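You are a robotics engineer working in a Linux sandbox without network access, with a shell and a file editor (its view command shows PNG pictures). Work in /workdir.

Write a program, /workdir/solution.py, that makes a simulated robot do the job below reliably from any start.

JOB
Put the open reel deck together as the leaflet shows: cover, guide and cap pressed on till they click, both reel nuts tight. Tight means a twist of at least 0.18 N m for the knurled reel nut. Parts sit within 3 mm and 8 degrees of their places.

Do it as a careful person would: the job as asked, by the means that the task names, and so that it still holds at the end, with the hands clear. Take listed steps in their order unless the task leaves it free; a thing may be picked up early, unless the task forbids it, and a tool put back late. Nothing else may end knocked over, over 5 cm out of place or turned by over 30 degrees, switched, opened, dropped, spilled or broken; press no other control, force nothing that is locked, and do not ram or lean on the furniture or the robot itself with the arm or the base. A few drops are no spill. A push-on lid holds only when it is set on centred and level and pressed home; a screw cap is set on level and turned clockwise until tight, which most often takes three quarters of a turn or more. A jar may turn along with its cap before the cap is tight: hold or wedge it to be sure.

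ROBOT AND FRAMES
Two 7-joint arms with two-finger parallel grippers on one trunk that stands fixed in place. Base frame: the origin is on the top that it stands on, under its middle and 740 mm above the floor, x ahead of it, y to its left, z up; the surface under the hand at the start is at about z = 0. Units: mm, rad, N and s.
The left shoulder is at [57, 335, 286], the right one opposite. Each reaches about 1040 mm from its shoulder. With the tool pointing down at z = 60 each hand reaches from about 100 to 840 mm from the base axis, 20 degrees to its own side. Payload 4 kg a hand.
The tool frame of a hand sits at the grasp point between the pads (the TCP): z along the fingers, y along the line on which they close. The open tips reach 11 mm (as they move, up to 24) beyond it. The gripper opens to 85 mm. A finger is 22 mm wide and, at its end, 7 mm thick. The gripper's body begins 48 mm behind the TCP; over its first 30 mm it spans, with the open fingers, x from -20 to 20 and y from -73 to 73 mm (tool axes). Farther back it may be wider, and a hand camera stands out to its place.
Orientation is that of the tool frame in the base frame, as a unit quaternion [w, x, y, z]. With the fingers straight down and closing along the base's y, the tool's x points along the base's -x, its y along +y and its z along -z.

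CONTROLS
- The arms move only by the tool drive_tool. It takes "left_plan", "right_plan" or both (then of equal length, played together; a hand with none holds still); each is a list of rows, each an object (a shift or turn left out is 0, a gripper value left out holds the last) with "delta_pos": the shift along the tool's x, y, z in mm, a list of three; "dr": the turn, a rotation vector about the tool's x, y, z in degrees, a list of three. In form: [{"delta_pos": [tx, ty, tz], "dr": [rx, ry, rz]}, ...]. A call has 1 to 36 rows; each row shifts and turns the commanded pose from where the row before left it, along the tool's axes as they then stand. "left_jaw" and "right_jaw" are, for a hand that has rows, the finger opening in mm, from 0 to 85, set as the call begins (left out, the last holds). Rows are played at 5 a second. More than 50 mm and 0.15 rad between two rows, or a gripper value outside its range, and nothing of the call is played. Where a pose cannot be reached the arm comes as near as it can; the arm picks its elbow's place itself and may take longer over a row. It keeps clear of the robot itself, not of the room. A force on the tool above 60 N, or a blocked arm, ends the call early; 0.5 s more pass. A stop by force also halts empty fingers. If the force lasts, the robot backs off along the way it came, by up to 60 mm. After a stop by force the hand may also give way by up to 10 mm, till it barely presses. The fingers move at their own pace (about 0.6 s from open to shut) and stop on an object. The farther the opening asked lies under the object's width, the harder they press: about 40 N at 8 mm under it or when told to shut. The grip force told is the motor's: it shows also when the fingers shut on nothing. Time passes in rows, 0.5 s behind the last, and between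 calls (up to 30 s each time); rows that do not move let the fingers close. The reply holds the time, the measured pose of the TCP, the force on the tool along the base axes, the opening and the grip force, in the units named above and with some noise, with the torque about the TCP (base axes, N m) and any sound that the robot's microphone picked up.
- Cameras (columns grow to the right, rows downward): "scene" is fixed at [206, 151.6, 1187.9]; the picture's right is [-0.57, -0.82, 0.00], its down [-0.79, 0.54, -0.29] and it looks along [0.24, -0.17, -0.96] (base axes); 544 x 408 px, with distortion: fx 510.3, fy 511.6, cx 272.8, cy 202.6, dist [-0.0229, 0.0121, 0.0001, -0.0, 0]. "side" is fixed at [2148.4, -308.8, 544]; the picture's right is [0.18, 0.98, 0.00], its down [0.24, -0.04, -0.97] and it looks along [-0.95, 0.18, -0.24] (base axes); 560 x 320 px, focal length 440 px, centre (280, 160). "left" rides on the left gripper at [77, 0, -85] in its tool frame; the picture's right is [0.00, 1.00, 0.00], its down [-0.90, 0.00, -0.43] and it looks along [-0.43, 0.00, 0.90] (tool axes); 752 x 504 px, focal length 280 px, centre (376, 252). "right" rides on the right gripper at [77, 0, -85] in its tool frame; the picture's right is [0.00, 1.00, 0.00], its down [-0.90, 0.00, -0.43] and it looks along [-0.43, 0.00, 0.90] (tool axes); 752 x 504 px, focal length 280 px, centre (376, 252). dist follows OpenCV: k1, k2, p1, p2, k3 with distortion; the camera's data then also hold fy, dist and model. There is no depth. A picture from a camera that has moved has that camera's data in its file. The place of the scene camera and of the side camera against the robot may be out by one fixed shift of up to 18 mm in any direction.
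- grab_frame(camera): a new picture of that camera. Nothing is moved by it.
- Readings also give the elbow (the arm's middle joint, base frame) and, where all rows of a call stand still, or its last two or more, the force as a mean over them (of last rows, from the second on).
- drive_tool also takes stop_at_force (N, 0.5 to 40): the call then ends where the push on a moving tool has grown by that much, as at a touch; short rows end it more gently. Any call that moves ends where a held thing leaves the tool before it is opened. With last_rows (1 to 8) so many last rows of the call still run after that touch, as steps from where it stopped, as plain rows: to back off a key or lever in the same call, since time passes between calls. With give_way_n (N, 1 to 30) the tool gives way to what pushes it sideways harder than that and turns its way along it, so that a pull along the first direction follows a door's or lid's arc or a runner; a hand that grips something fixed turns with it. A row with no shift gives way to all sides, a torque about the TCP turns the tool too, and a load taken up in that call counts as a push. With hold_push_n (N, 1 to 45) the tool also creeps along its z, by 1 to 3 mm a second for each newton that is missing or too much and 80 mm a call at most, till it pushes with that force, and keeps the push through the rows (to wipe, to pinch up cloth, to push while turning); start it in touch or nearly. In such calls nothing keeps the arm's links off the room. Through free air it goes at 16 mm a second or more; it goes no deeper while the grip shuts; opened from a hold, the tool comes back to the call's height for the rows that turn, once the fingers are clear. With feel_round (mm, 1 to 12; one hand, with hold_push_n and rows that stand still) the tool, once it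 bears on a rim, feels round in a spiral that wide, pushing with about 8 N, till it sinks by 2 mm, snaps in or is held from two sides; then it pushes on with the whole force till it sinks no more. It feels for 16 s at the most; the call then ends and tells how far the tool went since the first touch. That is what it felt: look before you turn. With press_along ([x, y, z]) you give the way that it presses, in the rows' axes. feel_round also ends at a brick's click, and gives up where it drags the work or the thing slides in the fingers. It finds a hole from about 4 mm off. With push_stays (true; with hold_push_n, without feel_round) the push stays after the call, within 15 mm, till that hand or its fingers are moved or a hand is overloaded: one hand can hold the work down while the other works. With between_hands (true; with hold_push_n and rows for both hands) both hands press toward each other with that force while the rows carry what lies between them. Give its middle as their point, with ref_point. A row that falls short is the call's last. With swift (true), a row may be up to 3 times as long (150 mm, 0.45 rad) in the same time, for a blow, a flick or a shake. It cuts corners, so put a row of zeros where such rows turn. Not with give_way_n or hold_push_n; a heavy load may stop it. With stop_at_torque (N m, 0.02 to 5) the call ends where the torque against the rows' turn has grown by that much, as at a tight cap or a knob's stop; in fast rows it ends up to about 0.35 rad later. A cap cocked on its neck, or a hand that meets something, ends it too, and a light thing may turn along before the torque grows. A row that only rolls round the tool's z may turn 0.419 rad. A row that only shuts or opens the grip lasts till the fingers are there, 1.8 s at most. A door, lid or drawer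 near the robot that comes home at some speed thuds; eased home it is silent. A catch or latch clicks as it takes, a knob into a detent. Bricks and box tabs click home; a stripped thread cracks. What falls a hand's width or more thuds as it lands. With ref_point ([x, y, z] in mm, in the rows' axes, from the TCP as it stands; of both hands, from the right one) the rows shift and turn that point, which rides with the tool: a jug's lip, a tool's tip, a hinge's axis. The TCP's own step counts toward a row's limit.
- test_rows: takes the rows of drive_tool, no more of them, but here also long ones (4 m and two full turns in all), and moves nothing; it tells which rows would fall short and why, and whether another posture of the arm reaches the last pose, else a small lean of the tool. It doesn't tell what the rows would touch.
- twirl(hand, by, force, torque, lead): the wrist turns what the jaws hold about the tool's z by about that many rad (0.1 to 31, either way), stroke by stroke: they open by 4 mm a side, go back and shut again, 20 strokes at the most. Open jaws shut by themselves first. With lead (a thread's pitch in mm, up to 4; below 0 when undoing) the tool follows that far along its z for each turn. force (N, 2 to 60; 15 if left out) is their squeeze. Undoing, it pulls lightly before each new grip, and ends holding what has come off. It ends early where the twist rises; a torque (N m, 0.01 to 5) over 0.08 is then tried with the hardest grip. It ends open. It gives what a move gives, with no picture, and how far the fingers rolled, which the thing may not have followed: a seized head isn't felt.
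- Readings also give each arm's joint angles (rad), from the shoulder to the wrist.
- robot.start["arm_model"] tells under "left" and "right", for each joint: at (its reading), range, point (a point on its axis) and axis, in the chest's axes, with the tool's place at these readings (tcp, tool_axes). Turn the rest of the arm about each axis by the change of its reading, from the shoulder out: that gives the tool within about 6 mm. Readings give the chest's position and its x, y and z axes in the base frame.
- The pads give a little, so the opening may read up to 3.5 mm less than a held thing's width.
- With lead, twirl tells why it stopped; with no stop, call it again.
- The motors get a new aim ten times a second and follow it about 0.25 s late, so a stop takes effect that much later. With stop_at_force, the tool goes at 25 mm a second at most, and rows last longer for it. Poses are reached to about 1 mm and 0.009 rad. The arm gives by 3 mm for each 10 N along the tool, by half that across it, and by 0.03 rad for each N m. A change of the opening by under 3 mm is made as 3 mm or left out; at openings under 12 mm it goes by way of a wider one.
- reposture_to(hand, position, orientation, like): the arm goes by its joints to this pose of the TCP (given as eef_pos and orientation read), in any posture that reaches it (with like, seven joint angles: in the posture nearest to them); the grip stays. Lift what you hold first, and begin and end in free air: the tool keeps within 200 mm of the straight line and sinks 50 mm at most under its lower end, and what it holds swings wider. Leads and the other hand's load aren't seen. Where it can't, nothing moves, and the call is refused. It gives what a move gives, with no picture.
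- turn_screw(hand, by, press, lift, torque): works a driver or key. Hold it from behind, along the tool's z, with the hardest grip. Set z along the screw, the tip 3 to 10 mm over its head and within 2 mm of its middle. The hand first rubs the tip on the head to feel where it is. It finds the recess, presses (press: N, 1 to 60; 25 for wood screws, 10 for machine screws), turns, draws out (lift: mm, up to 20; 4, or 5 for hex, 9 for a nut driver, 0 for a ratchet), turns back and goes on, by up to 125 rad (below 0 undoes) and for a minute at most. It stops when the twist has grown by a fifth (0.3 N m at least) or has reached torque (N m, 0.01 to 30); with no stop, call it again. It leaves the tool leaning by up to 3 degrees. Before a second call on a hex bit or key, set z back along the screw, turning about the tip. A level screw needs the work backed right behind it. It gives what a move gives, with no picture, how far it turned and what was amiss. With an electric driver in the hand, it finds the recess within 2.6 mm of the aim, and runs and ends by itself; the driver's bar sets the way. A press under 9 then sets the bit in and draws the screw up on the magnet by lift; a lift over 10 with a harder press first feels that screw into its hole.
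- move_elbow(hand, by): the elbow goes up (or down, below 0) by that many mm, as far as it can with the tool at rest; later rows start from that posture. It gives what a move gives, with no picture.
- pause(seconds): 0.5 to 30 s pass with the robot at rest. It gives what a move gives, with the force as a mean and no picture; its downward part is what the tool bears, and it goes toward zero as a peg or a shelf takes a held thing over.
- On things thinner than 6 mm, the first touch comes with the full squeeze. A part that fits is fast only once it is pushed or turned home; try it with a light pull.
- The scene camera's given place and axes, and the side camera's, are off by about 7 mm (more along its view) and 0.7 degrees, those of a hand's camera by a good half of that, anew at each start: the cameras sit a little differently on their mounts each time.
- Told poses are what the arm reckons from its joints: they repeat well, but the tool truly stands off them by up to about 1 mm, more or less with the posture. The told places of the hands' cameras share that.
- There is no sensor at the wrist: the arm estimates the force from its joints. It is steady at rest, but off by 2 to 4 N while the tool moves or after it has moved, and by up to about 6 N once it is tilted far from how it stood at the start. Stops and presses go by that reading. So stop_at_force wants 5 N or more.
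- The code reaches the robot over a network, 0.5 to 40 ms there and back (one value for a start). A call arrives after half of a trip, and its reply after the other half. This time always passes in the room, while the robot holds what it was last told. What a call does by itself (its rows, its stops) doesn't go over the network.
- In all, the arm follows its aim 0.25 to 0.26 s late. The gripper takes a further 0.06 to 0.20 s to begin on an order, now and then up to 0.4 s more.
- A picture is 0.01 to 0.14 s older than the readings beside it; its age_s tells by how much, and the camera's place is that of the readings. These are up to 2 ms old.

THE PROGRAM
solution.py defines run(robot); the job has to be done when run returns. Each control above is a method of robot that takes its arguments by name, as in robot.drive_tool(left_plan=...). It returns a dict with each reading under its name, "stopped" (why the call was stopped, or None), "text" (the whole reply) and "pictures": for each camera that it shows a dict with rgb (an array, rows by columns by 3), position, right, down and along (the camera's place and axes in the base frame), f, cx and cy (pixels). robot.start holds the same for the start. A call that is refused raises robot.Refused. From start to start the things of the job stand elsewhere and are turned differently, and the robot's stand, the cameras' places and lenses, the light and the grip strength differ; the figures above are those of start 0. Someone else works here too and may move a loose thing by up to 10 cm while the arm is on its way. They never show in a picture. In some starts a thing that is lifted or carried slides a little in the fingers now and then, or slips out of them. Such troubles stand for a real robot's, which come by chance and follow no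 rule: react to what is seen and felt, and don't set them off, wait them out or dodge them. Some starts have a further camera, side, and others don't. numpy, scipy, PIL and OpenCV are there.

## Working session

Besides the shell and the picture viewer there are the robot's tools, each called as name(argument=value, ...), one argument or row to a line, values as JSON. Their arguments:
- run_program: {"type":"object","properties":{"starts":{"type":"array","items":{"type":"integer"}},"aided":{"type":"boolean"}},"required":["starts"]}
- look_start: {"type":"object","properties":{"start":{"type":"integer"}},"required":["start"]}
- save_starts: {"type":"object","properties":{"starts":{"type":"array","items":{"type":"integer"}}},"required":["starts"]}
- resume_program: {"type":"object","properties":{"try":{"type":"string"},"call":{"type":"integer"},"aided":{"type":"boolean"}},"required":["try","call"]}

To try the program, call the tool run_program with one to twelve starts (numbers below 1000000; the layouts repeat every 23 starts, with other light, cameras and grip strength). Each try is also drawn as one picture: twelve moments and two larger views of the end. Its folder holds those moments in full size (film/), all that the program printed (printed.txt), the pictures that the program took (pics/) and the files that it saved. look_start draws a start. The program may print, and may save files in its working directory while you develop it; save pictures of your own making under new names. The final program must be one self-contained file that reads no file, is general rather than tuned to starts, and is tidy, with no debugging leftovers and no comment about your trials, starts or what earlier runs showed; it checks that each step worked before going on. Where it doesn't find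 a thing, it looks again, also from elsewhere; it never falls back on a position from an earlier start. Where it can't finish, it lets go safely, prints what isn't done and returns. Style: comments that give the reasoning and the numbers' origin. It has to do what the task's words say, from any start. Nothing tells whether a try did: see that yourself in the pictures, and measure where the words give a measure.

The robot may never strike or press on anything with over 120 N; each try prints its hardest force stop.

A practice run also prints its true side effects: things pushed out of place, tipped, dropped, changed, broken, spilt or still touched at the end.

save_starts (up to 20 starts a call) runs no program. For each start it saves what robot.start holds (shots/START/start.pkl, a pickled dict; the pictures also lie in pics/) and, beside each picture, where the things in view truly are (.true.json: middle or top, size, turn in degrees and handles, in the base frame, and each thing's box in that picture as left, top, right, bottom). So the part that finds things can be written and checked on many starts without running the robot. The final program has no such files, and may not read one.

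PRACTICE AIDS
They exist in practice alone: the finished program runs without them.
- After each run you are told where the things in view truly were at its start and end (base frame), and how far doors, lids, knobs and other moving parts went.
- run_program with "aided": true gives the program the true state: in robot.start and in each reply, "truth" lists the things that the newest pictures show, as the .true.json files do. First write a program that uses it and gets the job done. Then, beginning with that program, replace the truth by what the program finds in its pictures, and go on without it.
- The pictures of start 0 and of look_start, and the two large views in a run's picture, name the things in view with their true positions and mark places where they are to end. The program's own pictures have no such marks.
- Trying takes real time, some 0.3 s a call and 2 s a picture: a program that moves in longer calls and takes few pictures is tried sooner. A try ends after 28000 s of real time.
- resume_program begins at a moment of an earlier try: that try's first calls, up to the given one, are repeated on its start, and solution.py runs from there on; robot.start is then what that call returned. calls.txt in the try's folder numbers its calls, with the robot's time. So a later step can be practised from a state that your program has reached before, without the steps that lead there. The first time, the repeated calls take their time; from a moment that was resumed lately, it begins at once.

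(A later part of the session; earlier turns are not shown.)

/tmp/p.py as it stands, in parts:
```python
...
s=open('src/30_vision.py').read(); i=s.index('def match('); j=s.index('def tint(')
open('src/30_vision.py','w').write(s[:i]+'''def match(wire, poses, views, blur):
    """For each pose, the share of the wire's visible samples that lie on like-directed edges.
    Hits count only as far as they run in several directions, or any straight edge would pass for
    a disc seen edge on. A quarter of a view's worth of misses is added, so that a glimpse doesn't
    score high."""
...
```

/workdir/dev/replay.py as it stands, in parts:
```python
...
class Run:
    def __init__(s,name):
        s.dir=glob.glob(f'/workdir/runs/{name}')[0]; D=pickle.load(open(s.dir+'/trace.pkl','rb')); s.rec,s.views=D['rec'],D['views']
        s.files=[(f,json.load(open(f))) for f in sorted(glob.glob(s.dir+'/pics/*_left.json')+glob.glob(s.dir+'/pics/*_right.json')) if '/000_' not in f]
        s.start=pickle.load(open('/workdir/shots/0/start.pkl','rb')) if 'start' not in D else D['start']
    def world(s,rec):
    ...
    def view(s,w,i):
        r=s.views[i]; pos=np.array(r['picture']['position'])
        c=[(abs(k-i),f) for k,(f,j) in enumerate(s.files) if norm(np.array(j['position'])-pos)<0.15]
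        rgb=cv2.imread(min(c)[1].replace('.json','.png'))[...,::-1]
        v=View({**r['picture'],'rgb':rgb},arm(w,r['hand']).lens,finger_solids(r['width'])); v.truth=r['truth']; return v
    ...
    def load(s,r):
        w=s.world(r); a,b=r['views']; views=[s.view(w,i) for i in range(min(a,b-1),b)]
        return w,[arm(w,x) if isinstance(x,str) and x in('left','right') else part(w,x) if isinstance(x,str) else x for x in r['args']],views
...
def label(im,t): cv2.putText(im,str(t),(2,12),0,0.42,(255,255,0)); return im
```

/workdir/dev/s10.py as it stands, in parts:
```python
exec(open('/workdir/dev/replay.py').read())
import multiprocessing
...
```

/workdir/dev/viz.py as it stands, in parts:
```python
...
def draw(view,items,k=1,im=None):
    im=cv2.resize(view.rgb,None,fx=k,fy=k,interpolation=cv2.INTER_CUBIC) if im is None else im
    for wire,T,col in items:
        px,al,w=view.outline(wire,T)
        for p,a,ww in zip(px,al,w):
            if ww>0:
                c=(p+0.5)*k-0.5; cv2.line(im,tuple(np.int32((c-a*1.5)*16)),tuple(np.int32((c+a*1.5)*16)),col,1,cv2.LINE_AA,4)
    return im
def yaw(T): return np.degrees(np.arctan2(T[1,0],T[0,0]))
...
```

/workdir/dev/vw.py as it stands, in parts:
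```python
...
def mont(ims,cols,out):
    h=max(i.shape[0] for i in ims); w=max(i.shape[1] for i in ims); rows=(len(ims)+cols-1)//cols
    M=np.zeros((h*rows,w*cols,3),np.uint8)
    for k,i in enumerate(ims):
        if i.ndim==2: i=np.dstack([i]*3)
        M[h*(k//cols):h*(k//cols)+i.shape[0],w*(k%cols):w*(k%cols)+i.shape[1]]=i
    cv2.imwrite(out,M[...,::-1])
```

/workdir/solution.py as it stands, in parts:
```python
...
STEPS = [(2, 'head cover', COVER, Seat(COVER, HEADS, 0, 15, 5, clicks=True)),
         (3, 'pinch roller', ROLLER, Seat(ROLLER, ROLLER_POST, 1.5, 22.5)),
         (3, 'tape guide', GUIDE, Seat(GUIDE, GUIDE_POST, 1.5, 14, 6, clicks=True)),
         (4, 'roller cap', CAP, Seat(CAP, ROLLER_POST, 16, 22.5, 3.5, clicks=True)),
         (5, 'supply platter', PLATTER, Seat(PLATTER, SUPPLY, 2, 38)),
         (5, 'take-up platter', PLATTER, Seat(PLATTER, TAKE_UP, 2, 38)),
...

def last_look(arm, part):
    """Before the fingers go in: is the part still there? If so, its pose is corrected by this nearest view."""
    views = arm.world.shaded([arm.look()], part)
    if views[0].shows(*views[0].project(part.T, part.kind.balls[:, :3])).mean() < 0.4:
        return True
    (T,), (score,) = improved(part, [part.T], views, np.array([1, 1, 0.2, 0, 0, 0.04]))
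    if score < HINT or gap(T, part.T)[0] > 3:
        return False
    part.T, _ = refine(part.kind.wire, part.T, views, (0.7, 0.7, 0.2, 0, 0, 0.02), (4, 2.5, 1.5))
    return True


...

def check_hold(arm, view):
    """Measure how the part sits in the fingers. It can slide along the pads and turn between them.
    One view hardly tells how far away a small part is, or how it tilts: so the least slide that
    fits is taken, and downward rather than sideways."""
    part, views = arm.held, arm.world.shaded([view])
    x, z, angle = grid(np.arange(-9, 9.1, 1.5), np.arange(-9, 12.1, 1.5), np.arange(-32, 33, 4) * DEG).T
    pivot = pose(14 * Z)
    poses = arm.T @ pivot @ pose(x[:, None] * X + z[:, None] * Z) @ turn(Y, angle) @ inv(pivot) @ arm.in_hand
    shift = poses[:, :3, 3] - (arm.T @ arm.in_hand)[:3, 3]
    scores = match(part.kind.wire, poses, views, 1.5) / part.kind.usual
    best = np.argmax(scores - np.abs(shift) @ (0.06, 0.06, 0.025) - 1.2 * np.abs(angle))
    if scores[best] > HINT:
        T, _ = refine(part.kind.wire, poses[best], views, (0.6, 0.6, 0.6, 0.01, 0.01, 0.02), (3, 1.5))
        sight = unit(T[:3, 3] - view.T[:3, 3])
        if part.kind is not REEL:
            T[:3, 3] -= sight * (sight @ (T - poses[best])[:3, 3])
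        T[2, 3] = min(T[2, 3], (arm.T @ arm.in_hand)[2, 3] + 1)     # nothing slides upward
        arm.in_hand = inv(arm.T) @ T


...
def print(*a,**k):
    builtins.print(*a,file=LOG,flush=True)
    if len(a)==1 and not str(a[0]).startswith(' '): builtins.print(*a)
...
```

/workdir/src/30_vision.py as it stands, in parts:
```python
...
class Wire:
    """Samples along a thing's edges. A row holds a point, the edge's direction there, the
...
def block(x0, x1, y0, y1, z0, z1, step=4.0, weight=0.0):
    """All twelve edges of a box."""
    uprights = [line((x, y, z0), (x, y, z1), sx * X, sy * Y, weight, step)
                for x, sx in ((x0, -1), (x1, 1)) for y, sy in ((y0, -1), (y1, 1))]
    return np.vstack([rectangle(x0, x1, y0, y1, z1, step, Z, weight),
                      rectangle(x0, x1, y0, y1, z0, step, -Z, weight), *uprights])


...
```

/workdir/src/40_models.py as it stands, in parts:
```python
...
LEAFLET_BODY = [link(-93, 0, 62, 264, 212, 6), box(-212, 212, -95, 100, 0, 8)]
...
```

run_program(
  starts=[94,83,207,208,209,210,211,212,213,214,215,216],
  aided=true,
)

```text
start 94: the program ran to its end; ended at 1364 s after 434 calls; force stops 0; side effects: none; picture: runs/032_start94/film.png
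truly, at the start (base frame, mm): open reel deck middle [465.0, 3.0, 53.0], turned 44.0 degrees; reel platter middle [313.0, -191.0, 16.0], turned 88.0 degrees; silver tape reel middle [195.0, -171.0, 50.0], turned 25.0 degrees; reel platter middle [871.0, 291.0, 7.0], turned 100.0 degrees; empty red reel middle [654.0, 279.0, 50.0], turned 65.0 degrees; rubber pinch roller middle [631.0, 175.0, 16.0], turned -170.0 degrees; knurled reel nut middle [474.0, -233.0, 9.0], turned 110.0 degrees; knurled reel nut middle [584.0, 342.0, 9.0], turned 19.0 degrees; roller cap middle [232.0, -339.0, 16.0], turned 135.0 degrees; brass tape guide middle [281.0, -429.0, 9.0], turned -169.0 degrees; head cover middle [810.0, 140.0, 21.0], turned -156.0 degrees; reel board middle [248.0, -224.0, 27.0], turned 45.0 degrees; reel deck leaflet middle [237.0, 261.0, 133.0], turned 49.0 degrees
truly, at the end (base frame, mm): open reel deck middle [465.0, 3.0, 53.0], turned 44.0 degrees; reel platter middle [374.0, -18.0, 77.0], turned -168.0 degrees; silver tape reel middle [374.0, -18.0, 90.0], turned 163.0 degrees; reel platter middle [489.0, 93.0, 77.0], turned -139.0 degrees; empty red reel middle [489.0, 94.0, 90.0], turned 164.0 degrees; rubber pinch roller middle [567.0, 9.0, 77.0], turned -47.0 degrees; knurled reel nut middle [489.0, 93.0, 104.0], turned -146.0 degrees; knurled reel nut middle [374.0, -18.0, 104.0], turned -4.0 degrees; roller cap middle [567.0, 9.0, 91.0], turned 162.0 degrees; brass tape guide middle [444.0, -98.0, 79.0], turned -170.0 degrees; head cover middle [503.0, -37.0, 80.0], turned 44.0 degrees; reel deck leaflet middle [237.0, 261.0, 133.0], turned 49.0 degrees; blue synth lead middle [624.0, 533.0, 2.0]; green synth lead middle [656.0, 566.0,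 2.0]
the head cover left the fingers; trying again
The deck is put together.
cpu 162 pics 106

start 83: the program ran to its end; ended at 1379 s after 445 calls; force stops 0; side effects: none; picture: runs/032_start83/film.png
truly, at the start (base frame, mm): open reel deck middle [477.0, 18.0, 53.0], turned 45.0 degrees; reel platter middle [270.0, -397.0, 12.0], turned 119.0 degrees; silver tape reel middle [204.0, -174.0, 50.0], turned 25.0 degrees; reel platter middle [728.0, 20.0, 7.0], turned -90.0 degrees; empty red reel middle [654.0, 279.0, 50.0], turned 65.0 degrees; rubber pinch roller middle [607.0, 215.0, 16.0], turned 86.0 degrees; knurled reel nut middle [281.0, -104.0, 14.0], turned -51.0 degrees; knurled reel nut middle [832.0, 295.0, 9.0], turned 60.0 degrees; roller cap middle [154.0, -296.0, 7.0], turned 159.0 degrees; brass tape guide middle [240.0, -254.0, 18.0], turned 26.0 degrees; head cover middle [704.0, 154.0, 21.0], turned -97.0 degrees; reel deck leaflet middle [254.0, 239.0, 133.0], turned 52.0 degrees; reel board middle [257.0, -227.0, 27.0], turned 45.0 degrees; roller board middle [707.0, 226.0, 27.0], turned 45.0 degrees
truly, at the end (base frame, mm): open reel deck middle [477.0, 18.0, 53.0], turned 45.0 degrees; reel platter middle [387.0, -5.0, 77.0], turned -178.0 degrees; silver tape reel middle [387.0, -5.0, 90.0], turned 165.0 degrees; reel platter middle [500.0, 108.0, 77.0], turned -108.0 degrees; empty red reel middle [500.0, 108.0, 90.0], turned -75.0 degrees; rubber pinch roller middle [579.0, 26.0, 77.0], turned 162.0 degrees; knurled reel nut middle [387.0, -5.0, 104.0], turned 99.0 degrees; knurled reel nut middle [500.0, 108.0, 104.0], turned 108.0 degrees; roller cap middle [579.0, 26.0, 91.0], turned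 172.0 degrees; brass tape guide middle [458.0, -84.0, 79.0], turned 100.0 degrees; head cover middle [516.0, -21.0, 80.0], turned 45.0 degrees; blue synth lead middle [624.0, 533.0, 2.0]; reel deck leaflet middle [254.0, 239.0, 133.0], turned 52.0 degrees; green synth lead middle [656.0, 566.0, 2.0]
The deck is put together.
cpu 142 pics 96

start 207: the program ran to its end; ended at 1427 s after 430 calls; force stops 0; side effects: none; picture: runs/032_start207/film.png
truly, at the start (base frame, mm): open reel deck middle [507.0, 26.0, 53.0], turned 43.0 degrees; reel platter middle [171.0, -179.0, 16.0], turned -50.0 degrees; silver tape reel middle [237.0, -153.0, 50.0], turned 33.0 degrees; reel platter middle [794.0, 301.0, 15.0], turned 114.0 degrees; empty red reel middle [680.0, 268.0, 50.0], turned 68.0 degrees; rubber pinch roller middle [918.0, 243.0, 7.0], turned 91.0 degrees; knurled reel nut middle [441.0, -225.0, 18.0], turned -28.0 degrees; knurled reel nut middle [690.0, 153.0, 18.0], turned 20.0 degrees; roller cap middle [242.0, -339.0, 7.0], turned 40.0 degrees; brass tape guide middle [161.0, -346.0, 9.0], turned -63.0 degrees; head cover middle [775.0, 211.0, 21.0], turned -29.0 degrees; reel deck leaflet middle [241.0, 225.0, 133.0], turned 33.0 degrees; reel board middle [297.0, -198.0, 27.0], turned 53.0 degrees
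truly, at the end (base frame, mm): open reel deck middle [507.0, 26.0, 53.0], turned 43.0 degrees; reel platter middle [415.0, 6.0, 77.0], turned -47.0 degrees; silver tape reel middle [415.0, 6.0, 90.0], turned 162.0 degrees; reel platter middle [533.0, 115.0, 77.0], turned 87.0 degrees; empty red reel middle [533.0, 115.0, 90.0], turned 163.0 degrees; rubber pinch roller middle [609.0, 30.0, 77.0], turned 116.0 degrees; knurled reel nut middle [415.0, 6.0, 104.0], turned 130.0 degrees; knurled reel nut middle [533.0, 115.0, 104.0], turned 142.0 degrees; roller cap middle [609.0, 30.0, 91.0], turned -177.0 degrees; brass tape guide middle [484.0, -75.0, 79.0], turned 27.0 degrees; head cover middle [544.0, -15.0, 80.0], turned 43.0 degrees; blue synth lead middle [624.0, 533.0, 2.0]; reel deck leaflet middle [241.0, 225.0, 133.0], turned 33.0 degrees; green synth lead middle [656.0, 566.0, 2.0]
the tape guide left the fingers; trying again
the silver reel has been moved; trying again
The deck is put together.
cpu 143 pics 98

start 208: the program ran to its end; ended at 1307 s after 413 calls; force stops 0; side effects: none; picture: runs/032_start208/film.png
truly, at the start (base frame, mm): open reel deck middle [448.0, -15.0, 53.0], turned 51.0 degrees; reel platter middle [168.0, -337.0, 15.0], turned 156.0 degrees; silver tape reel middle [167.0, -203.0, 50.0], turned 29.0 degrees; reel platter middle [586.0, 311.0, 16.0], turned 44.0 degrees; empty red reel middle [606.0, 242.0, 50.0], turned 66.0 degrees; rubber pinch roller middle [720.0, 86.0, 16.0], turned 38.0 degrees; knurled reel nut middle [95.0, -251.0, 18.0], turned 133.0 degrees; knurled reel nut middle [847.0, 245.0, 9.0], turned 77.0 degrees; roller cap middle [415.0, -279.0, 7.0], turned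 55.0 degrees; brass tape guide middle [272.0, -409.0, 18.0], turned 83.0 degrees; head cover middle [721.0, 277.0, 19.0], turned -24.0 degrees; blue synth lead middle [588.0, 498.0, 2.0]; green synth lead middle [621.0, 530.0, 2.0]; white synth lead middle [653.0, 563.0, 2.0]; reel board middle [223.0, -253.0, 27.0], turned 49.0 degrees; blue synth plug middle [661.0, 407.0, 7.0], turned 45.0 degrees
truly, at the end (base frame, mm): open reel deck middle [448.0, -15.0, 53.0], turned 51.0 degrees; reel platter middle [361.0, -47.0, 77.0], turned 76.0 degrees; silver tape reel middle [361.0, -47.0, 90.0], turned 51.0 degrees; reel platter middle [462.0, 78.0, 77.0], turned 77.0 degrees; empty red reel middle [462.0, 77.0, 90.0], turned 50.0 degrees; rubber pinch roller middle [549.0, 4.0, 77.0], turned 0.0 degrees; knurled reel nut middle [361.0, -47.0, 104.0], turned 33.0 degrees; knurled reel nut middle [461.0, 78.0, 104.0], turned -156.0 degrees; roller cap middle [549.0, 5.0, 91.0], turned 31.0 degrees; brass tape guide middle [440.0, -117.0, 79.0], turned 77.0 degrees; head cover middle [491.0, -49.0, 80.0], turned -129.0 degrees; blue synth lead middle [588.0, 498.0, 2.0]; green synth lead middle [621.0, 530.0, 2.0]; white synth lead middle [653.0, 563.0, 2.0]; blue synth plug middle [661.0, 407.0, 7.0], turned 45.0 degrees; blue synth plug middle [679.0, 425.0, 7.0], turned 45.0 degrees
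The deck is put together.
cpu 135 pics 91

start 209: the program ran to its end; ended at 1574 s after 521 calls; force stops 0; side effects: none; picture: runs/032_start209/film.png
truly, at the start (base frame, mm): open reel deck middle [465.0, 3.0, 53.0], turned 44.0 degrees; reel platter middle [313.0, -191.0, 16.0], turned 88.0 degrees; silver tape reel middle [195.0, -171.0, 50.0], turned 25.0 degrees; reel platter middle [871.0, 291.0, 7.0], turned 100.0 degrees; empty red reel middle [654.0, 279.0, 50.0], turned 65.0 degrees; rubber pinch roller middle [631.0, 175.0, 16.0], turned -170.0 degrees; knurled reel nut middle [474.0, -233.0, 9.0], turned 110.0 degrees; knurled reel nut middle [584.0, 342.0, 9.0], turned 19.0 degrees; roller cap middle [232.0, -339.0, 16.0], turned 135.0 degrees; brass tape guide middle [281.0, -429.0, 9.0], turned -169.0 degrees; head cover middle [810.0, 140.0, 21.0], turned -156.0 degrees; reel deck leaflet middle [237.0, 261.0, 133.0], turned 49.0 degrees; reel board middle [248.0, -224.0, 27.0], turned 45.0 degrees; roller board middle [707.0, 226.0, 27.0], turned 45.0 degrees
truly, at the end (base frame, mm): open reel deck middle [465.0, 3.0, 53.0], turned 44.0 degrees; reel platter middle [374.0, -18.0, 77.0], turned 163.0 degrees; silver tape reel middle [374.0, -17.0, 90.0], turned 163.0 degrees; reel platter middle [489.0, 92.0, 77.0], turned 108.0 degrees; empty red reel middle [490.0, 93.0, 90.0], turned 44.0 degrees; rubber pinch roller middle [566.0, 10.0, 77.0], turned -64.0 degrees; knurled reel nut middle [489.0, 93.0, 104.0], turned 157.0 degrees; knurled reel nut middle [374.0, -18.0, 104.0], turned -2.0 degrees; roller cap middle [567.0, 9.0, 91.0], turned -170.0 degrees; brass tape guide middle [444.0, -98.0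, 79.0], turned -48.0 degrees; head cover middle [503.0, -37.0, 80.0], turned 44.0 degrees; reel deck leaflet middle [237.0, 261.0, 133.0], turned 49.0 degrees; blue synth lead middle [624.0, 533.0, 2.0]; green synth lead middle [656.0, 566.0, 2.0]
the head cover left the fingers; trying again
the head cover left the fingers; trying again
the supply platter has been moved; trying again
the take-up platter left the fingers; trying again
The deck is put together.
cpu 198 pics 125

start 210: the program ran to its end; ended at 1251 s after 381 calls; force stops 0; side effects: none; picture: runs/032_start210/film.png
truly, at the start (base frame, mm): open reel deck middle [487.0, 19.0, 53.0], turned 47.0 degrees; reel platter middle [309.0, -377.0, 16.0], turned 117.0 degrees; silver tape reel middle [246.0, -168.0, 50.0], turned 21.0 degrees; reel platter middle [638.0, 183.0, 16.0], turned 31.0 degrees; empty red reel middle [647.0, 283.0, 50.0], turned 64.0 degrees; rubber pinch roller middle [590.0, 347.0, 13.0], turned 9.0 degrees; knurled reel nut middle [425.0, -233.0, 18.0], turned 41.0 degrees; knurled reel nut middle [779.0, 372.0, 9.0], turned 45.0 degrees; roller cap middle [279.0, -93.0, 16.0], turned -13.0 degrees; brass tape guide middle [375.0, -213.0, 18.0], turned -171.0 degrees; head cover middle [883.0, 243.0, 12.0], turned -50.0 degrees; reel board middle [296.0, -225.0, 27.0], turned 41.0 degrees; blue synth lead middle [624.0, 533.0, 2.0]; green synth lead middle [656.0, 566.0, 2.0]; white synth lead middle [689.0, 598.0, 2.0]
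truly, at the end (base frame, mm): open reel deck middle [487.0, 19.0, 53.0], turned 47.0 degrees; reel platter middle [397.0, -6.0, 77.0], turned 164.0 degrees; silver tape reel middle [398.0, -6.0, 90.0], turned 167.0 degrees; reel platter middle [507.0, 110.0, 77.0], turned 109.0 degrees; empty red reel middle [507.0, 110.0, 90.0], turned 46.0 degrees; rubber pinch roller middle [588.0, 31.0, 77.0], turned 16.0 degrees; knurled reel nut middle [397.0, -6.0, 104.0], turned -38.0 degrees; knurled reel nut middle [507.0, 110.0, 104.0], turned 142.0 degrees; roller cap middle [588.0, 31.0, 91.0], turned 108.0 degrees; brass tape guide middle [471.0, -82.0, 79.0], turned 39.0 degrees; head cover middle [527.0, -19.0, 80.0], turned 47.0 degrees; blue synth lead middle [624.0, 533.0, 2.0]; reel deck leaflet middle [233.0, 253.0, 133.0], turned 44.0 degrees; green synth lead middle [656.0, 566.0, 2.0]
The deck is put together.
cpu 126 pics 85

start 211: the program ran to its end; ended at 1234 s after 387 calls; force stops 0; side effects: none; picture: runs/032_start211/film.png
truly, at the start (base frame, mm): open reel deck middle [489.0, -1.0, 53.0], turned 36.0 degrees; reel platter middle [203.0, -321.0, 12.0], turned 162.0 degrees; silver tape reel middle [209.0, -171.0, 50.0], turned 27.0 degrees; reel platter middle [808.0, 286.0, 12.0], turned 31.0 degrees; empty red reel middle [651.0, 281.0, 50.0], turned 64.0 degrees; rubber pinch roller middle [559.0, 295.0, 16.0], turned -18.0 degrees; knurled reel nut middle [300.0, -162.0, 18.0], turned 92.0 degrees; knurled reel nut middle [877.0, 216.0, 9.0], turned -105.0 degrees; roller cap middle [410.0, -274.0, 16.0], turned -65.0 degrees; brass tape guide middle [254.0, -91.0, 18.0], turned -49.0 degrees; head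 cover middle [686.0, 172.0, 21.0], turned -160.0 degrees; blue synth lead middle [624.0, 533.0, 2.0]; green synth lead middle [656.0, 566.0, 2.0]; reel board middle [264.0, -222.0, 27.0], turned 47.0 degrees; white synth lead middle [689.0, 598.0, 2.0]; blue synth plug middle [697.0, 442.0, 7.0], turned 45.0 degrees
truly, at the end (base frame, mm): open reel deck middle [489.0, -1.0, 53.0], turned 36.0 degrees; reel platter middle [395.0, -9.0, 77.0], turned 88.0 degrees; silver tape reel middle [396.0, -9.0, 90.0], turned 157.0 degrees; reel platter middle [525.0, 85.0, 77.0], turned 11.0 degrees; empty red reel middle [526.0, 85.0, 90.0], turned -84.0 degrees; rubber pinch roller middle [591.0, -8.0, 77.0], turned -14.0 degrees; knurled reel nut middle [396.0, -9.0, 104.0], turned -126.0 degrees; knurled reel nut middle [525.0, 85.0, 104.0], turned -50.0 degrees; roller cap middle [590.0, -8.0, 91.0], turned -46.0 degrees; brass tape guide middle [454.0, -98.0, 79.0], turned 93.0 degrees; head cover middle [521.0, -45.0, 80.0], turned -144.0 degrees; reel deck leaflet middle [256.0, 258.0, 133.0], turned 46.0 degrees; blue synth lead middle [624.0, 533.0, 2.0]; green synth lead middle [656.0, 566.0, 2.0]
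The deck is put together.
cpu 126 pics 86

start 212: the program ran to its end; ended at 1217 s after 360 calls; force stops 0; side effects: none; picture: runs/032_start212/film.png
truly, at the start (base frame, mm): open reel deck middle [489.0, -10.0, 53.0], turned 49.0 degrees; reel platter middle [249.0, -311.0, 16.0], turned -136.0 degrees; silver tape reel middle [222.0, -155.0, 50.0], turned 21.0 degrees; reel platter middle [792.0, 378.0, 7.0], turned 60.0 degrees; empty red reel middle [627.0, 276.0, 50.0], turned 63.0 degrees; rubber pinch roller middle [897.0, 218.0, 7.0], turned 49.0 degrees; knurled reel nut middle [313.0, -393.0, 14.0], turned -93.0 degrees; knurled reel nut middle [755.0, 227.0, 18.0], turned -102.0 degrees; roller cap middle [188.0, -367.0, 7.0], turned 53.0 degrees; brass tape guide middle [402.0, -240.0, 18.0], turned 37.0 degrees; head cover middle [709.0, 337.0, 20.0], turned 70.0 degrees; reel deck leaflet middle [234.0, 249.0, 133.0], turned 48.0 degrees; reel board middle [271.0, -212.0, 27.0], turned 41.0 degrees; roller board middle [677.0, 221.0, 27.0], turned 43.0 degrees
truly, at the end (base frame, mm): open reel deck middle [489.0, -10.0, 53.0], turned 49.0 degrees; reel platter middle [401.0, -39.0, 77.0], turned -124.0 degrees; silver tape reel middle [400.0, -39.0, 90.0], turned 49.0 degrees; reel platter middle [506.0, 81.0, 77.0], turned 79.0 degrees; empty red reel middle [505.0, 81.0, 90.0], turned 168.0 degrees; rubber pinch roller middle [590.0, 5.0, 77.0], turned 56.0 degrees; knurled reel nut middle [400.0, -39.0, 104.0], turned -176.0 degrees; knurled reel nut middle [505.0, 81.0, 104.0], turned -145.0 degrees; roller cap middle [590.0, 5.0, 91.0], turned 44.0 degrees; brass tape guide middle [476.0, -113.0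, 79.0], turned 178.0 degrees; head cover middle [530.0, -47.0, 80.0], turned 49.0 degrees; blue synth lead middle [624.0, 533.0, 2.0]; reel deck leaflet middle [234.0, 249.0, 133.0], turned 48.0 degrees; green synth lead middle [656.0, 566.0, 2.0]
The deck is put together.
cpu 131 pics 82

start 213: the program ran to its end; ended at 1353 s after 432 calls; force stops 0; side effects: none; picture: runs/032_start213/film.png
truly, at the start (base frame, mm): open reel deck middle [482.0, 22.0, 53.0], turned 40.0 degrees; reel platter middle [328.0, -298.0, 16.0], turned 58.0 degrees; silver tape reel middle [246.0, -165.0, 50.0], turned 19.0 degrees; reel platter middle [770.0, 263.0, 16.0], turned 168.0 degrees; empty red reel middle [650.0, 271.0, 50.0], turned 67.0 degrees; rubber pinch roller middle [775.0, 129.0, 16.0], turned 64.0 degrees; knurled reel nut middle [269.0, -100.0, 18.0], turned -56.0 degrees; knurled reel nut middle [850.0, 355.0, 9.0], turned 58.0 degrees; roller cap middle [326.0, -384.0, 16.0], turned -142.0 degrees; brass tape guide middle [403.0, -183.0, 12.0], turned -53.0 degrees; head cover middle [673.0, 160.0, 21.0], turned 96.0 degrees; reel deck leaflet middle [263.0, 244.0, 133.0], turned 57.0 degrees; reel board middle [293.0, -223.0, 27.0], turned 39.0 degrees; roller board middle [705.0, 220.0, 27.0], turned 47.0 degrees
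truly, at the end (base frame, mm): open reel deck middle [482.0, 22.0, 53.0], turned 40.0 degrees; reel platter middle [390.0, 7.0, 77.0], turned 54.0 degrees; silver tape reel middle [390.0, 8.0, 90.0], turned 160.0 degrees; reel platter middle [513.0, 110.0, 77.0], turned -63.0 degrees; empty red reel middle [512.0, 110.0, 90.0], turned 160.0 degrees; rubber pinch roller middle [584.0, 21.0, 77.0], turned -127.0 degrees; knurled reel nut middle [390.0, 8.0, 104.0], turned 23.0 degrees; knurled reel nut middle [513.0, 110.0, 104.0], turned -43.0 degrees; roller cap middle [584.0, 21.0, 91.0], turned 148.0 degrees; brass tape guide middle [454.0, -77.0, 79.0], turned -10.0 degrees; head cover middle [517.0, -20.0, 80.0], turned -140.0 degrees; reel deck leaflet middle [263.0, 244.0, 133.0], turned 57.0 degrees; blue synth lead middle [624.0, 533.0, 2.0]; green synth lead middle [656.0, 566.0, 2.0]
the tape guide left the fingers; trying again
The deck is put together.
cpu 137 pics 94

start 214: the program ran to its end; ended at 1492 s after 500 calls; force stops 0; side effects: none; picture: runs/032_start214/film.png
truly, at the start (base frame, mm): open reel deck middle [501.0, 5.0, 53.0], turned 49.0 degrees; reel platter middle [325.0, -209.0, 16.0], turned 36.0 degrees; silver tape reel middle [229.0, -130.0, 50.0], turned 23.0 degrees; reel platter middle [775.0, 324.0, 13.0], turned -122.0 degrees; empty red reel middle [647.0, 299.0, 50.0], turned 63.0 degrees; rubber pinch roller middle [800.0, 129.0, 16.0], turned -14.0 degrees; knurled reel nut middle [380.0, -315.0, 14.0], turned -3.0 degrees; knurled reel nut middle [758.0, 52.0, 9.0], turned 126.0 degrees; roller cap middle [147.0, -179.0, 16.0], turned -120.0 degrees; brass tape guide middle [260.0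, -86.0, 18.0], turned -83.0 degrees; head cover middle [634.0, 393.0, 21.0], turned 161.0 degrees; reel deck leaflet middle [258.0, 229.0, 133.0], turned 47.0 degrees; roller board middle [698.0, 245.0, 27.0], turned 43.0 degrees; reel board middle [280.0, -186.0, 27.0], turned 43.0 degrees; blue synth plug middle [697.0, 442.0, 7.0], turned 45.0 degrees; blue synth plug middle [715.0, 460.0, 7.0], turned 45.0 degrees
truly, at the end (base frame, mm): open reel deck middle [501.0, 5.0, 53.0], turned 49.0 degrees; reel platter middle [413.0, -25.0, 77.0], turned 77.0 degrees; silver tape reel middle [413.0, -25.0, 90.0], turned 48.0 degrees; reel platter middle [517.0, 97.0, 77.0], turned -151.0 degrees; empty red reel middle [517.0, 97.0, 90.0], turned 169.0 degrees; rubber pinch roller middle [602.0, 22.0, 77.0], turned 46.0 degrees; knurled reel nut middle [413.0, -24.0, 104.0], turned -122.0 degrees; knurled reel nut middle [517.0, 97.0, 104.0], turned -91.0 degrees; roller cap middle [602.0, 21.0, 91.0], turned 135.0 degrees; brass tape guide middle [490.0, -97.0, 79.0], turned -79.0 degrees; head cover middle [543.0, -31.0, 80.0], turned 49.0 degrees; blue synth lead middle [624.0, 533.0, 2.0]; reel deck leaflet middle [258.0, 229.0, 133.0], turned 47.0 degrees; green synth lead middle [656.0, 566.0, 2.0]
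the head cover left the fingers; trying again
the head cover left the fingers; trying again
the pinch roller left the fingers; trying again
The deck is put together.
cpu 163 pics 111

start 215: the program ran to its end; ended at 1222 s after 365 calls; force stops 0; side effects: none; picture: runs/032_start215/film.png
truly, at the start (base frame, mm): open reel deck middle [484.0, 4.0, 53.0], turned 40.0 degrees; reel platter middle [296.0, -259.0, 16.0], turned 179.0 degrees; silver tape reel middle [213.0, -178.0, 50.0], turned 29.0 degrees; reel platter middle [787.0, 376.0, 7.0], turned -123.0 degrees; empty red reel middle [632.0, 274.0, 50.0], turned 66.0 degrees; rubber pinch roller middle [788.0, 119.0, 16.0], turned 49.0 degrees; knurled reel nut middle [364.0, -336.0, 18.0], turned -144.0 degrees; knurled reel nut middle [596.0, 202.0, 18.0], turned 148.0 degrees; roller cap middle [377.0, -237.0, 16.0], turned 69.0 degrees; brass tape guide middle [233.0, -87.0, 18.0], turned -70.0 degrees; head cover middle [601.0, 360.0, 21.0], turned -29.0 degrees; reel deck leaflet middle [263.0, 262.0, 133.0], turned 52.0 degrees; reel board middle [269.0, -228.0, 27.0], turned 49.0 degrees; roller board middle [686.0, 221.0, 27.0], turned 46.0 degrees
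truly, at the end (base frame, mm): open reel deck middle [484.0, 4.0, 53.0], turned 40.0 degrees; reel platter middle [392.0, -12.0, 77.0], turned -154.0 degrees; silver tape reel middle [392.0, -11.0, 90.0], turned 160.0 degrees; reel platter middle [514.0, 92.0, 77.0], turned -26.0 degrees; empty red reel middle [515.0, 92.0, 90.0], turned -81.0 degrees; rubber pinch roller middle [586.0, 3.0, 77.0], turned 90.0 degrees; knurled reel nut middle [392.0, -11.0, 104.0], turned -150.0 degrees; knurled reel nut middle [514.0, 92.0, 104.0], turned 42.0 degrees; roller cap middle [586.0, 3.0, 91.0], turned 67.0 degrees; brass tape guide middle [456.0, -96.0, 79.0], turned 68.0 degrees; head cover middle [519.0, -38.0, 80.0], turned 40.0 degrees; reel deck leaflet middle [263.0, 262.0, 133.0], turned 52.0 degrees; blue synth lead middle [624.0, 533.0, 2.0]; green synth lead middle [656.0, 566.0, 2.0]
The deck is put together.
cpu 128 pics 82

start 216: the program ran to its end; ended at 1346 s after 420 calls; force stops 0; side effects: none; picture: runs/032_start216/film.png
truly, at the start (base frame, mm): open reel deck middle [472.0, 13.0, 53.0], turned 51.0 degrees; reel platter middle [158.0, -296.0, 7.0], turned 161.0 degrees; silver tape reel middle [216.0, -159.0, 50.0], turned 25.0 degrees; reel platter middle [655.0, 376.0, 16.0], turned 30.0 degrees; empty red reel middle [663.0, 291.0, 50.0], turned 67.0 degrees; rubber pinch roller middle [703.0, 131.0, 16.0], turned -9.0 degrees; knurled reel nut middle [125.0, -126.0, 14.0], turned 119.0 degrees; knurled reel nut middle [554.0, 233.0, 9.0], turned -95.0 degrees; roller cap middle [378.0, -228.0, 16.0], turned 137.0 degrees; brass tape guide middle [200.0, -47.0, 14.0], turned -97.0 degrees; head cover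 middle [785.0, 79.0, 20.0], turned -45.0 degrees; reel deck leaflet middle [261.0, 236.0, 133.0], turned 42.0 degrees; reel board middle [269.0, -212.0, 27.0], turned 45.0 degrees
truly, at the end (base frame, mm): open reel deck middle [472.0, 13.0, 53.0], turned 51.0 degrees; reel platter middle [384.0, -20.0, 77.0], turned 125.0 degrees; silver tape reel middle [385.0, -19.0, 90.0], turned 51.0 degrees; reel platter middle [485.0, 105.0, 77.0], turned 86.0 degrees; empty red reel middle [485.0, 105.0, 90.0], turned -69.0 degrees; rubber pinch roller middle [572.0, 32.0, 77.0], turned -179.0 degrees; knurled reel nut middle [384.0, -20.0, 104.0], turned 104.0 degrees; knurled reel nut middle [484.0, 105.0, 104.0], turned 177.0 degrees; roller cap middle [572.0, 32.0, 91.0], turned -50.0 degrees; brass tape guide middle [464.0, -90.0, 79.0], turned -12.0 degrees; head cover middle [515.0, -22.0, 80.0], turned 51.0 degrees; blue synth lead middle [624.0, 533.0, 2.0]; reel deck leaflet middle [261.0, 236.0, 133.0], turned 42.0 degrees; green synth lead middle [656.0, 566.0, 2.0]
The deck is put together.
cpu 133 pics 90
```

```bash
cd /workdir; for s in 94 207 209 213 214; do echo "== $s"; sed -n '/survey missing/,$p' runs/032_start$s/log.txt | grep -B3 -A3 "left the fingers" | cut -c1-175; done
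```

```text
== 94
  inspect l head cover True [1.17] n2 shift 1.0 tilt 0 hole -4.8 true-est [ 0.5  1.  -0.4] tilt 0 t254 #28
head cover: left seat pitch 0 w 35/51 cost 0
   STOP stopped in row 10 (left hand): the held thing left the tool; the commanded pose is now the measured one [-1.4  0.  -0.5] t274 #29
the head cover left the fingers; trying again
  search head cover [453.8  16.1] [1.06] true-est [ 1.1 -0.1  0.1] tilt 0 #31 cpu 3
  inspect l head cover True [1.2] n2 shift 0.6 tilt 0 hole -4.8 true-est [0.8 0.4 0. ] tilt 0 t291 #33
head cover: left seat pitch 0 w 35/51 cost 0
== 207
  inspect l tape guide True [1.29] n2 shift 4.0 tilt 0 hole -1.3 true-est [-1.6  1.5 -1.1] tilt 0 t356 #36
tape guide: left seat pitch 15 w 24/40 cost 4
   STOP stopped in row 12 (left hand): the held thing left the tool; the commanded pose is now the measured one [-1.2  0.2 -0.3] t380 #37
the tape guide left the fingers; trying again
  search tape guide [ 317.7 -255.9] [1.01, 0.13] true-est [ 2.6  0.4 -0.1] tilt 0 #39 cpu 1
  inspect r tape guide True [1.13] n2 shift 1.2 tilt 0 hole -1.5 true-est [ 2.5 -0.6 -0.7] tilt 0 t403 #41
tape guide: right seat pitch 15 w 24/40 cost 4
== 209
head cover: right upright pitch 45 w 35/51 cost 11
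head cover: left seat pitch 15 w 35/51 cost 9
   STOP stopped in row 10 (left hand): the held thing left the tool; the commanded pose is now the measured one [-2.9  0.9  2. ] t234 #25
the head cover left the fingers; trying again
  search head cover [811.  139.8] [0.98, 0.23] true-est [-0.7 -0.8  0.3] tilt 0 #27 cpu 12
  inspect l head cover True [1.12] n2 shift 0.7 tilt 0 hole -4.1 true-est [-0.4 -0.4 -0.2] tilt 0 t265 #29
head cover: left seat pitch 15 w 35/51 cost 9
head cover: right upright pitch 45 w 35/51 cost 11
head cover: left seat pitch 15 w 35/51 cost 9
   STOP stopped in row 7 (left hand): the held thing left the tool; the commanded pose is now the measured one [ 0.3  1.4 -0.1] t290 #30
the head cover left the fingers; trying again
  search head cover [810.8 134.9] [0.95, 0.31] true-est [-0.6  0.2  0. ] tilt 0 #32 cpu 11
  inspect l head cover True [1.05] n2 shift 0.4 tilt 0 hole -4.2 true-est [-0.5 -0.1 -0.2] tilt 0 t317 #34
head cover: left upright pitch 30 w 35/51 cost 10
--
  inspect l take-up platter True [1.14] n2 shift 1.7 tilt 0  true-est [-0.3  0.2 -0.1] tilt 0 t799 #84
take-up platter: left seat pitch 30 w 52/68 cost 6
   STOP stopped in row 5 (left hand): the held thing left the tool; the commanded pose is now the measured one [-1.5 -2.6 -0.2] t817 #85
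the take-up platter left the fingers; trying again
  search take-up platter [871.7 290.8] [1.16] true-est [-0.7  0.4  0.1] tilt 0 #87 cpu 1
  inspect l take-up platter True [1.2] n2 shift 0.4 tilt 0  true-est [-0.6  0.1 -0.2] tilt 0 t840 #89
take-up platter: left seat pitch 30 w 52/68 cost 6
== 213
tape guide: right lying pitch 105 w 24/40 cost 26
   ['heard: thud'] t352 #36
   STOP stopped in row 31 (right hand): the held thing left the tool; the commanded pose is now the measured one [-1.   2.  -0.1] t352 #36
the tape guide left the fingers; trying again
  search tape guide [433.6  82.9] [0.81, 0.28] true-est [ 0.1 -0.2 -0.9] tilt 90 #38 cpu 1
  inspect l tape guide True [1.13] n2 shift 1.5 tilt 90 hole 0.7 true-est [ 0.9 -0.6  0.2] tilt 90 t374 #40
tape guide: left upright pitch 60 w 24/40 cost 15
== 214
  inspect l head cover True [1.14] n2 shift 0.8 tilt 0 hole -3.0 true-est [-0.1 -0.1 -0. ] tilt 0 t178 #22
head cover: left seat pitch 0 w 71/85 cost 1
   STOP stopped in row 29 (left hand): the held thing left the tool; the commanded pose is now the measured one [0.5 0.5 0.9] t203 #23
the head cover left the fingers; trying again
  search head cover [545.  -30.8] [1.08, 0.22, 0.19, 0.19, 0.19] true-est [-0.2  0.7  0.4] tilt 90 #25 cpu 7
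  inspect l head cover True [1.15] n3 shift 1.3 tilt 90 hole -2.2 true-est [-1.  -0.3  0.1] tilt 90 t250 #28
head cover: left upright pitch 45 w 71/85 cost 12
--
  inspect l head cover True [1.17] n2 shift 1.2 tilt 0 hole -4.8 true-est [-0.2 -0.4 -0.6] tilt 0 t302 #32
head cover: left seat pitch 0 w 35/51 cost 0
   STOP stopped in row 10 (left hand): the held thing left the tool; the commanded pose is now the measured one [ 1.   1.3 -0.1] t333 #33
the head cover left the fingers; trying again
  search head cover [544.  -29.6] [0.84, 0.33, 0.32, 0.27] true-est [-0.5  1.7  1.1] tilt 12 #35 cpu 8
  inspect r head cover True [0.97] n2 shift 1.1 tilt 12 hole -4.6 true-est [-0.3  1.6  0. ] tilt 12 t363 #37
head cover: right seat pitch 0 w 35/51 cost 2
--
  inspect l pinch roller True [1.04] n2 shift 1.2 tilt 0  true-est [-0.2 -0.4 -0.3] tilt 0 t424 #43
pinch roller: left seat pitch 15 w 26/42 cost 5
   STOP stopped in row 8 (left hand): the held thing left the tool; the commanded pose is now the measured one [1.3 0.6 0.6] t441 #44
the pinch roller left the fingers; trying again
  search pinch roller [754.3  89.8] [1.1, 0.27, 0.26, 0.0] true-est [-0.7 -0.4 -0.6] tilt 0 #46 cpu 1
  inspect l pinch roller True [1.06] n2 shift 0.2 tilt 0  true-est [-0.6 -0.5 -0.5] tilt 0 t455 #48
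pinch roller: left seat pitch 15 w 26/42 cost 5
```

```bash
cd /workdir; cat > dev/s11.py <<'EOF'
exec(open('/workdir/dev/replay.py').read())
import collections
D=collections.defaultdict(lambda:[0,0,[]])
for d in sorted(glob.glob('/workdir/runs/0[23][0-9]_*/trace.pkl')):
    n=int(d.split('/')[-2][:3])
    if n<26 or 'CHAOS' in open(d.replace('trace.pkl','solution.py')).read(): continue
    rec=pickle.load(open(d,'rb'))['rec']
    for i,r in enumerate(rec[:-1]):
        if r['fn']!='last_look': continue
        st=r['state']; a=st['arms'][r['args'][0]=='left']; name=r['args'][1]
        T=st['parts'][[s[1] for s in STEPS].index(name)][0]
        skew=np.degrees(np.arcsin(abs(a['T'][:3,1]@T[:3,2])))
        nx=rec[i+1]
        if nx['fn']=='inspect' and nx['args'][1]==name and nx['state']['parts'][[s[1] for s in STEPS].index(name)][0] is not None and nx['args'][2] is not None and nx['views'][0]==r['views'][1] and nx['state']['arms'][r['args'][0]=='left']['jaw']>0 and np.allclose(nx['state']['arms'][r['args'][0]=='left']['T'],a['T'],atol=.5): continue # moved
        ok=nx['fn']=='check_hold'
        k=(name.split()[-1],skew>5); D[k][0]+=1; D[k][1]+=not ok
        if not ok: D[k][2].append(d.split('/')[-2].replace('start',''))
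for k in sorted(D): print(k,*D[k])
EOF
python3 dev/s11.py
```

```text
('cap', np.False_) 61 5 ['026_61', '028_74', '028_76', '029_101', '029_87']
('cover', np.False_) 69 3 ['032_214', '032_214', '032_94']
('cover', np.True_) 13 5 ['029_94', '029_94', '031_200', '032_209', '032_209']
('guide', np.False_) 68 4 ['028_79', '031_202', '032_207', '032_213']
('nut', np.False_) 124 14 ['028_70', '028_72', '028_72', '028_72', '028_72', '028_72', '028_72', '028_72', '028_72', '028_72', '028_72', '028_72', '028_72', '029_80']
('nut', np.True_) 7 0 []
('platter', np.False_) 99 1 ['032_209']
('reel', np.False_) 110 0 []
('roller', np.False_) 55 3 ['026_61', '028_69', '032_214']
```

```bash
cd /workdir; cat > /tmp/e.py <<'EOF'
exec(open('/workdir/dev/replay.py').read())
R=Run('031_start94'); last=None
for i,v in enumerate(R.views):
    t=[t for t in v['truth'] or [] if 'leaflet' in t['name']]
    if t and (t[0]['centre'],t[0]['yaw'])!=last:
        last=(t[0]['centre'],t[0]['yaw']); print(i,last,v['hand'],np.array(v['picture']['position']))
    elif t: seen=i
    if 70<i<150 and 0: print(i,v['hand'],np.array(v['picture']['position']),bool(t))
w=R.world(R.rec[-1]); print(w.leaflet[:3,3],yaw(w.leaflet))
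print([ (i,v['hand'][0],np.round(v['picture']['position']).astype(int).tolist(),any('leaflet' in t['name'] for t in v['truth'] or [])) for i,v in enumerate(R.views) if 100<i<116])
EOF
python3 /tmp/e.py; grep STOP runs/031_start94/log.txt; cat src/20_robot_model.py | sed -n 1,103p
```

```text
0 ([237.0, 261.0, 133.0], 49.0) right [575.1  20.9 454.2]
107 ([244.0, 258.0, 133.0], 48.0) left [127.1 -90.8 200.8]
121 ([252.0, 255.0, 133.0], 46.0) right [ 502.  -483.1  199.6]
[237.2  262.33   0.  ] 48.41046665121006
[(101, 'r', [632, -358, 203], True), (102, 'r', [633, -179, 202], True), (103, 'r', [643, 140, 200], True), (104, 'r', [732, -197, 200], True), (105, 'l', [165, 371, 202], True), (106, 'l', [165, 371, 202], True), (107, 'l', [127, -91, 201], True), (108, 'l', [128, -37, 239], True), (109, 'l', [386, 522, 201], True), (110, 'l', [230, 431, 202], True), (111, 'r', [397, -376, 209], False), (112, 'r', [398, -196, 210], False), (113, 'r', [369, -411, 175], False), (114, 'r', [288, -494, 175], False), (115, 'l', [758, 397, 209], False)]


# ---------------------------------------------------------------------------
# The robot's own shape and kinematics.
# ---------------------------------------------------------------------------

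CAMERA_IN_TOOL = frame((77, 0, -85), np.array([-0.43, 0, 0.903]), Y)
WRIST = 309.5           # from the wrist's centre to the TCP, by the arm model
REACH = (262, 700)      # shoulder to wrist: the elbow's range allows 243 to 735
FULL_REACH = 724        # where it has to be: the elbow is then still bent by 20 degrees
JOINT_MARGIN = 0.04


def tip(width):
    """How far the finger tips reach beyond the TCP: they swing on 57.5 mm links, 11 to 24 mm."""
    return np.sqrt(57.5 ** 2 - (width / 2 - 5.5) ** 2) - 33


def finger_solids(width):
    """Each finger's pad, carrier, inner link and outer links at that opening, and the palm."""
    h, t = width / 2, tip(width)
    solids = []
    for s in (1, -1):
        solids += [box(-11, 11, s * h, s * (h + 7.5), t - 38, t),
                   link(s * (h + 7.5), t - 9, s * (h + 24), t - 51, 13.5, 7),
                   link(s * (h + 7), t - 42, s * 13, -80, 19.5, 7),
                   link(s * (h + 24), t - 46, s * (55 + width / 8), -74, 19.5, 8)]
    return solids + [box(-20, 20, -30, 30, -80, -50)]


@functools.lru_cache(None)
def hand_balls(width):
    """The whole hand as balls in the tool frame: fine on the fingers, coarse behind them."""
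    pads = [s.skin(6 if s.half[0] < 15 else 13) for s in finger_solids(width)]
    knuckles = [(0, y, -92, 24) for y in (-42, 0, 42)]
    body = [(0, 0, z, 46) for z in range(-120, -311, -27)]
    cameras = [(77, 0, -88, 31), (55, 0, -115, 26), (60, 26, -170, 30), (60, -26, -170, 30)]
    return np.vstack([as_balls(np.vstack(pads)), knuckles, body, cameras])


class Chain:
    """Forward and inverse kinematics of one arm, from robot.start['arm_model']."""

    def __init__(self, start, hand):
        model = start['arm_model'][hand]
        chest = pose(start['chest position'], np.array(start['chest axes'], float).T)
        self.zero, self.limits = np.array(model['at']), np.array(model['range'])
        self.points = move(chest, np.array(model['point']))
        self.axes = unit(np.array(model['axis']) @ chest[:3, :3].T)
        tool_axes = np.array(model['tool_axes'])
        self.tool = chest @ frame(model['tcp'], tool_axes[2], tool_axes[0])
        self.shoulder = np.array([*self.points[0, :2], self.points[1, 2]])
        self.twists = np.zeros((7, 4, 4))
        self.twists[:, :3, :3] = np.cross(np.eye(3), self.axes[:, None])
        self.twists[:, :3, 3] = np.cross(self.points, self.axes)
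        self.squares = self.twists @ self.twists

    def forward(self, q):
        """The tool's pose, and a point and the axis of each joint."""
        a = (q - self.zero)[:, None, None]
        T = np.eye(4) + np.sin(a) * self.twists + (1 - np.cos(a)) * self.squares
        for i in range(1, 7):
            T[i] = T[i - 1] @ T[i]
        points = (T[:, :3, :3] @ self.points[..., None])[..., 0] + T[:, :3, 3]
        return T[6] @ self.tool, points, (T[:, :3, :3] @ self.axes[..., None])[..., 0]

    def solve(self, goal, q, afresh=False):
        """Joints for goal by least motion from q, as drive_tool picks them; None if there are none.
        Afresh, the elbow stays straight up and the hand's roll may go either way round."""
        for _ in range(40):
            T, points, axes = self.forward(q)
            error = np.r_[(goal[:3, 3] - T[:3, 3]) / 300, rotvec(goal @ inv(T))]
            if norm(error) < 1e-3:
                if afresh:
                    q[6] = (q[6] + np.pi) % (2 * np.pi) - np.pi
                inside = np.abs(q - self.limits.mean(1)) < np.ptp(self.limits, axis=1) / 2 - JOINT_MARGIN
                return q if inside.all() else None
            J = np.vstack([np.cross(axes, T[:3, 3] - points).T / 300, axes.T])
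            if afresh:
                J[:, 2] = 0
            step = J.T @ np.linalg.solve(J @ J.T + 5e-4 * np.eye(6), error)
            q = q + step * min(1, 0.3 / (np.abs(step).max() + 1e-9))
        return None

    def reach(self, T):
        """The vector from the shoulder to the wrist for tool poses T."""
        return T[..., :3, 3] - WRIST * T[..., :3, 2] - self.shoulder

    def posture(self, goal):
        """Joints for goal with the elbow straight up; None if there are none."""
        out = self.reach(goal)
        if not REACH[0] - 8 < norm(out) < FULL_REACH + 4:
            return None
        q = np.array([np.arctan2(out[1], out[0]) * self.axes[0, 2], 0.6, 0, 1.5, 0, 1.0, 0])
        T, _, axes = self.forward(q)
        q[6] = rotvec(goal @ inv(T)) @ axes[6]
        return self.solve(goal, q, afresh=True)

    def link_balls(self, q):
        """Upper arm and forearm as balls; their housings are up to 110 mm thick."""
        _, points, _ = self.forward(q)
        return as_balls(np.vstack([np.linspace(points[1], points[3], 12)[2:],
                                   np.linspace(points[3], points[5], 8)[1:]]), 55)
```

```bash
cd /workdir; cat > /tmp/e.py <<'EOF'
exec(open('/workdir/dev/replay.py').read())
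R=Run('031_start94'); w=R.world(R.rec[-1]); ims=[]
def wire_of(s): 
    h=s.half; return Wire(block(-h[0],h[0],-h[1],h[1],-h[2],h[2],8,1.0)),w.leaflet@s.T
for i in (105,107,109,110,119,120):
    v=R.view(w,i); v.hidden_from[:]=1e4
    im=draw(v,[(*wire_of(s),(0,255,0)) for s in LEAFLET_BODY]); ims.append(label(cv2.resize(im,(564,378)),f"{i} {R.views[i]['hand']} {np.round(R.views[i]['picture']['position'])}"))
mont(ims,2,'/workdir/v/a.png')
EOF
python3 /tmp/e.py; awk '{ if ($4=="grab_frame") n++; if (n>=106 && n<=109 || n>=118 && n<=123) printf "%s %s %s(%d); ",$1,$2,$4,n}' runs/031_start94/calls.txt
```

```text
309 891.8 grab_frame(106); 310 898.5 drive_tool(106); 311 906.4 drive_tool(106); 312 909.5 drive_tool(106); 313 909.5 grab_frame(107); 314 911.7 drive_tool(107); 315 911.8 grab_frame(108); 316 926.4 drive_tool(108); 317 935.7 reposture_to(108); 318 943.5 drive_tool(108); 319 944.8 drive_tool(108); 320 944.8 grab_frame(109); 321 949.0 drive_tool(109); 343 1023.7 grab_frame(118); 344 1031.0 drive_tool(118); 345 1038.3 drive_tool(118); 346 1038.3 grab_frame(119); 347 1046.7 drive_tool(119); 348 1055.4 drive_tool(119); 349 1056.9 drive_tool(119); 350 1057.0 grab_frame(120); 351 1067.3 drive_tool(120); 352 1068.4 drive_tool(120); 353 1072.2 drive_tool(120); 354 1072.2 grab_frame(121); 355 1076.3 drive_tool(121); 356 1076.3 grab_frame(122); 357 1082.7 drive_tool(122); 358 1085.9 drive_tool(122); 359 1085.9 grab_frame(123); 360 1089.8 drive_tool(123); 
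```

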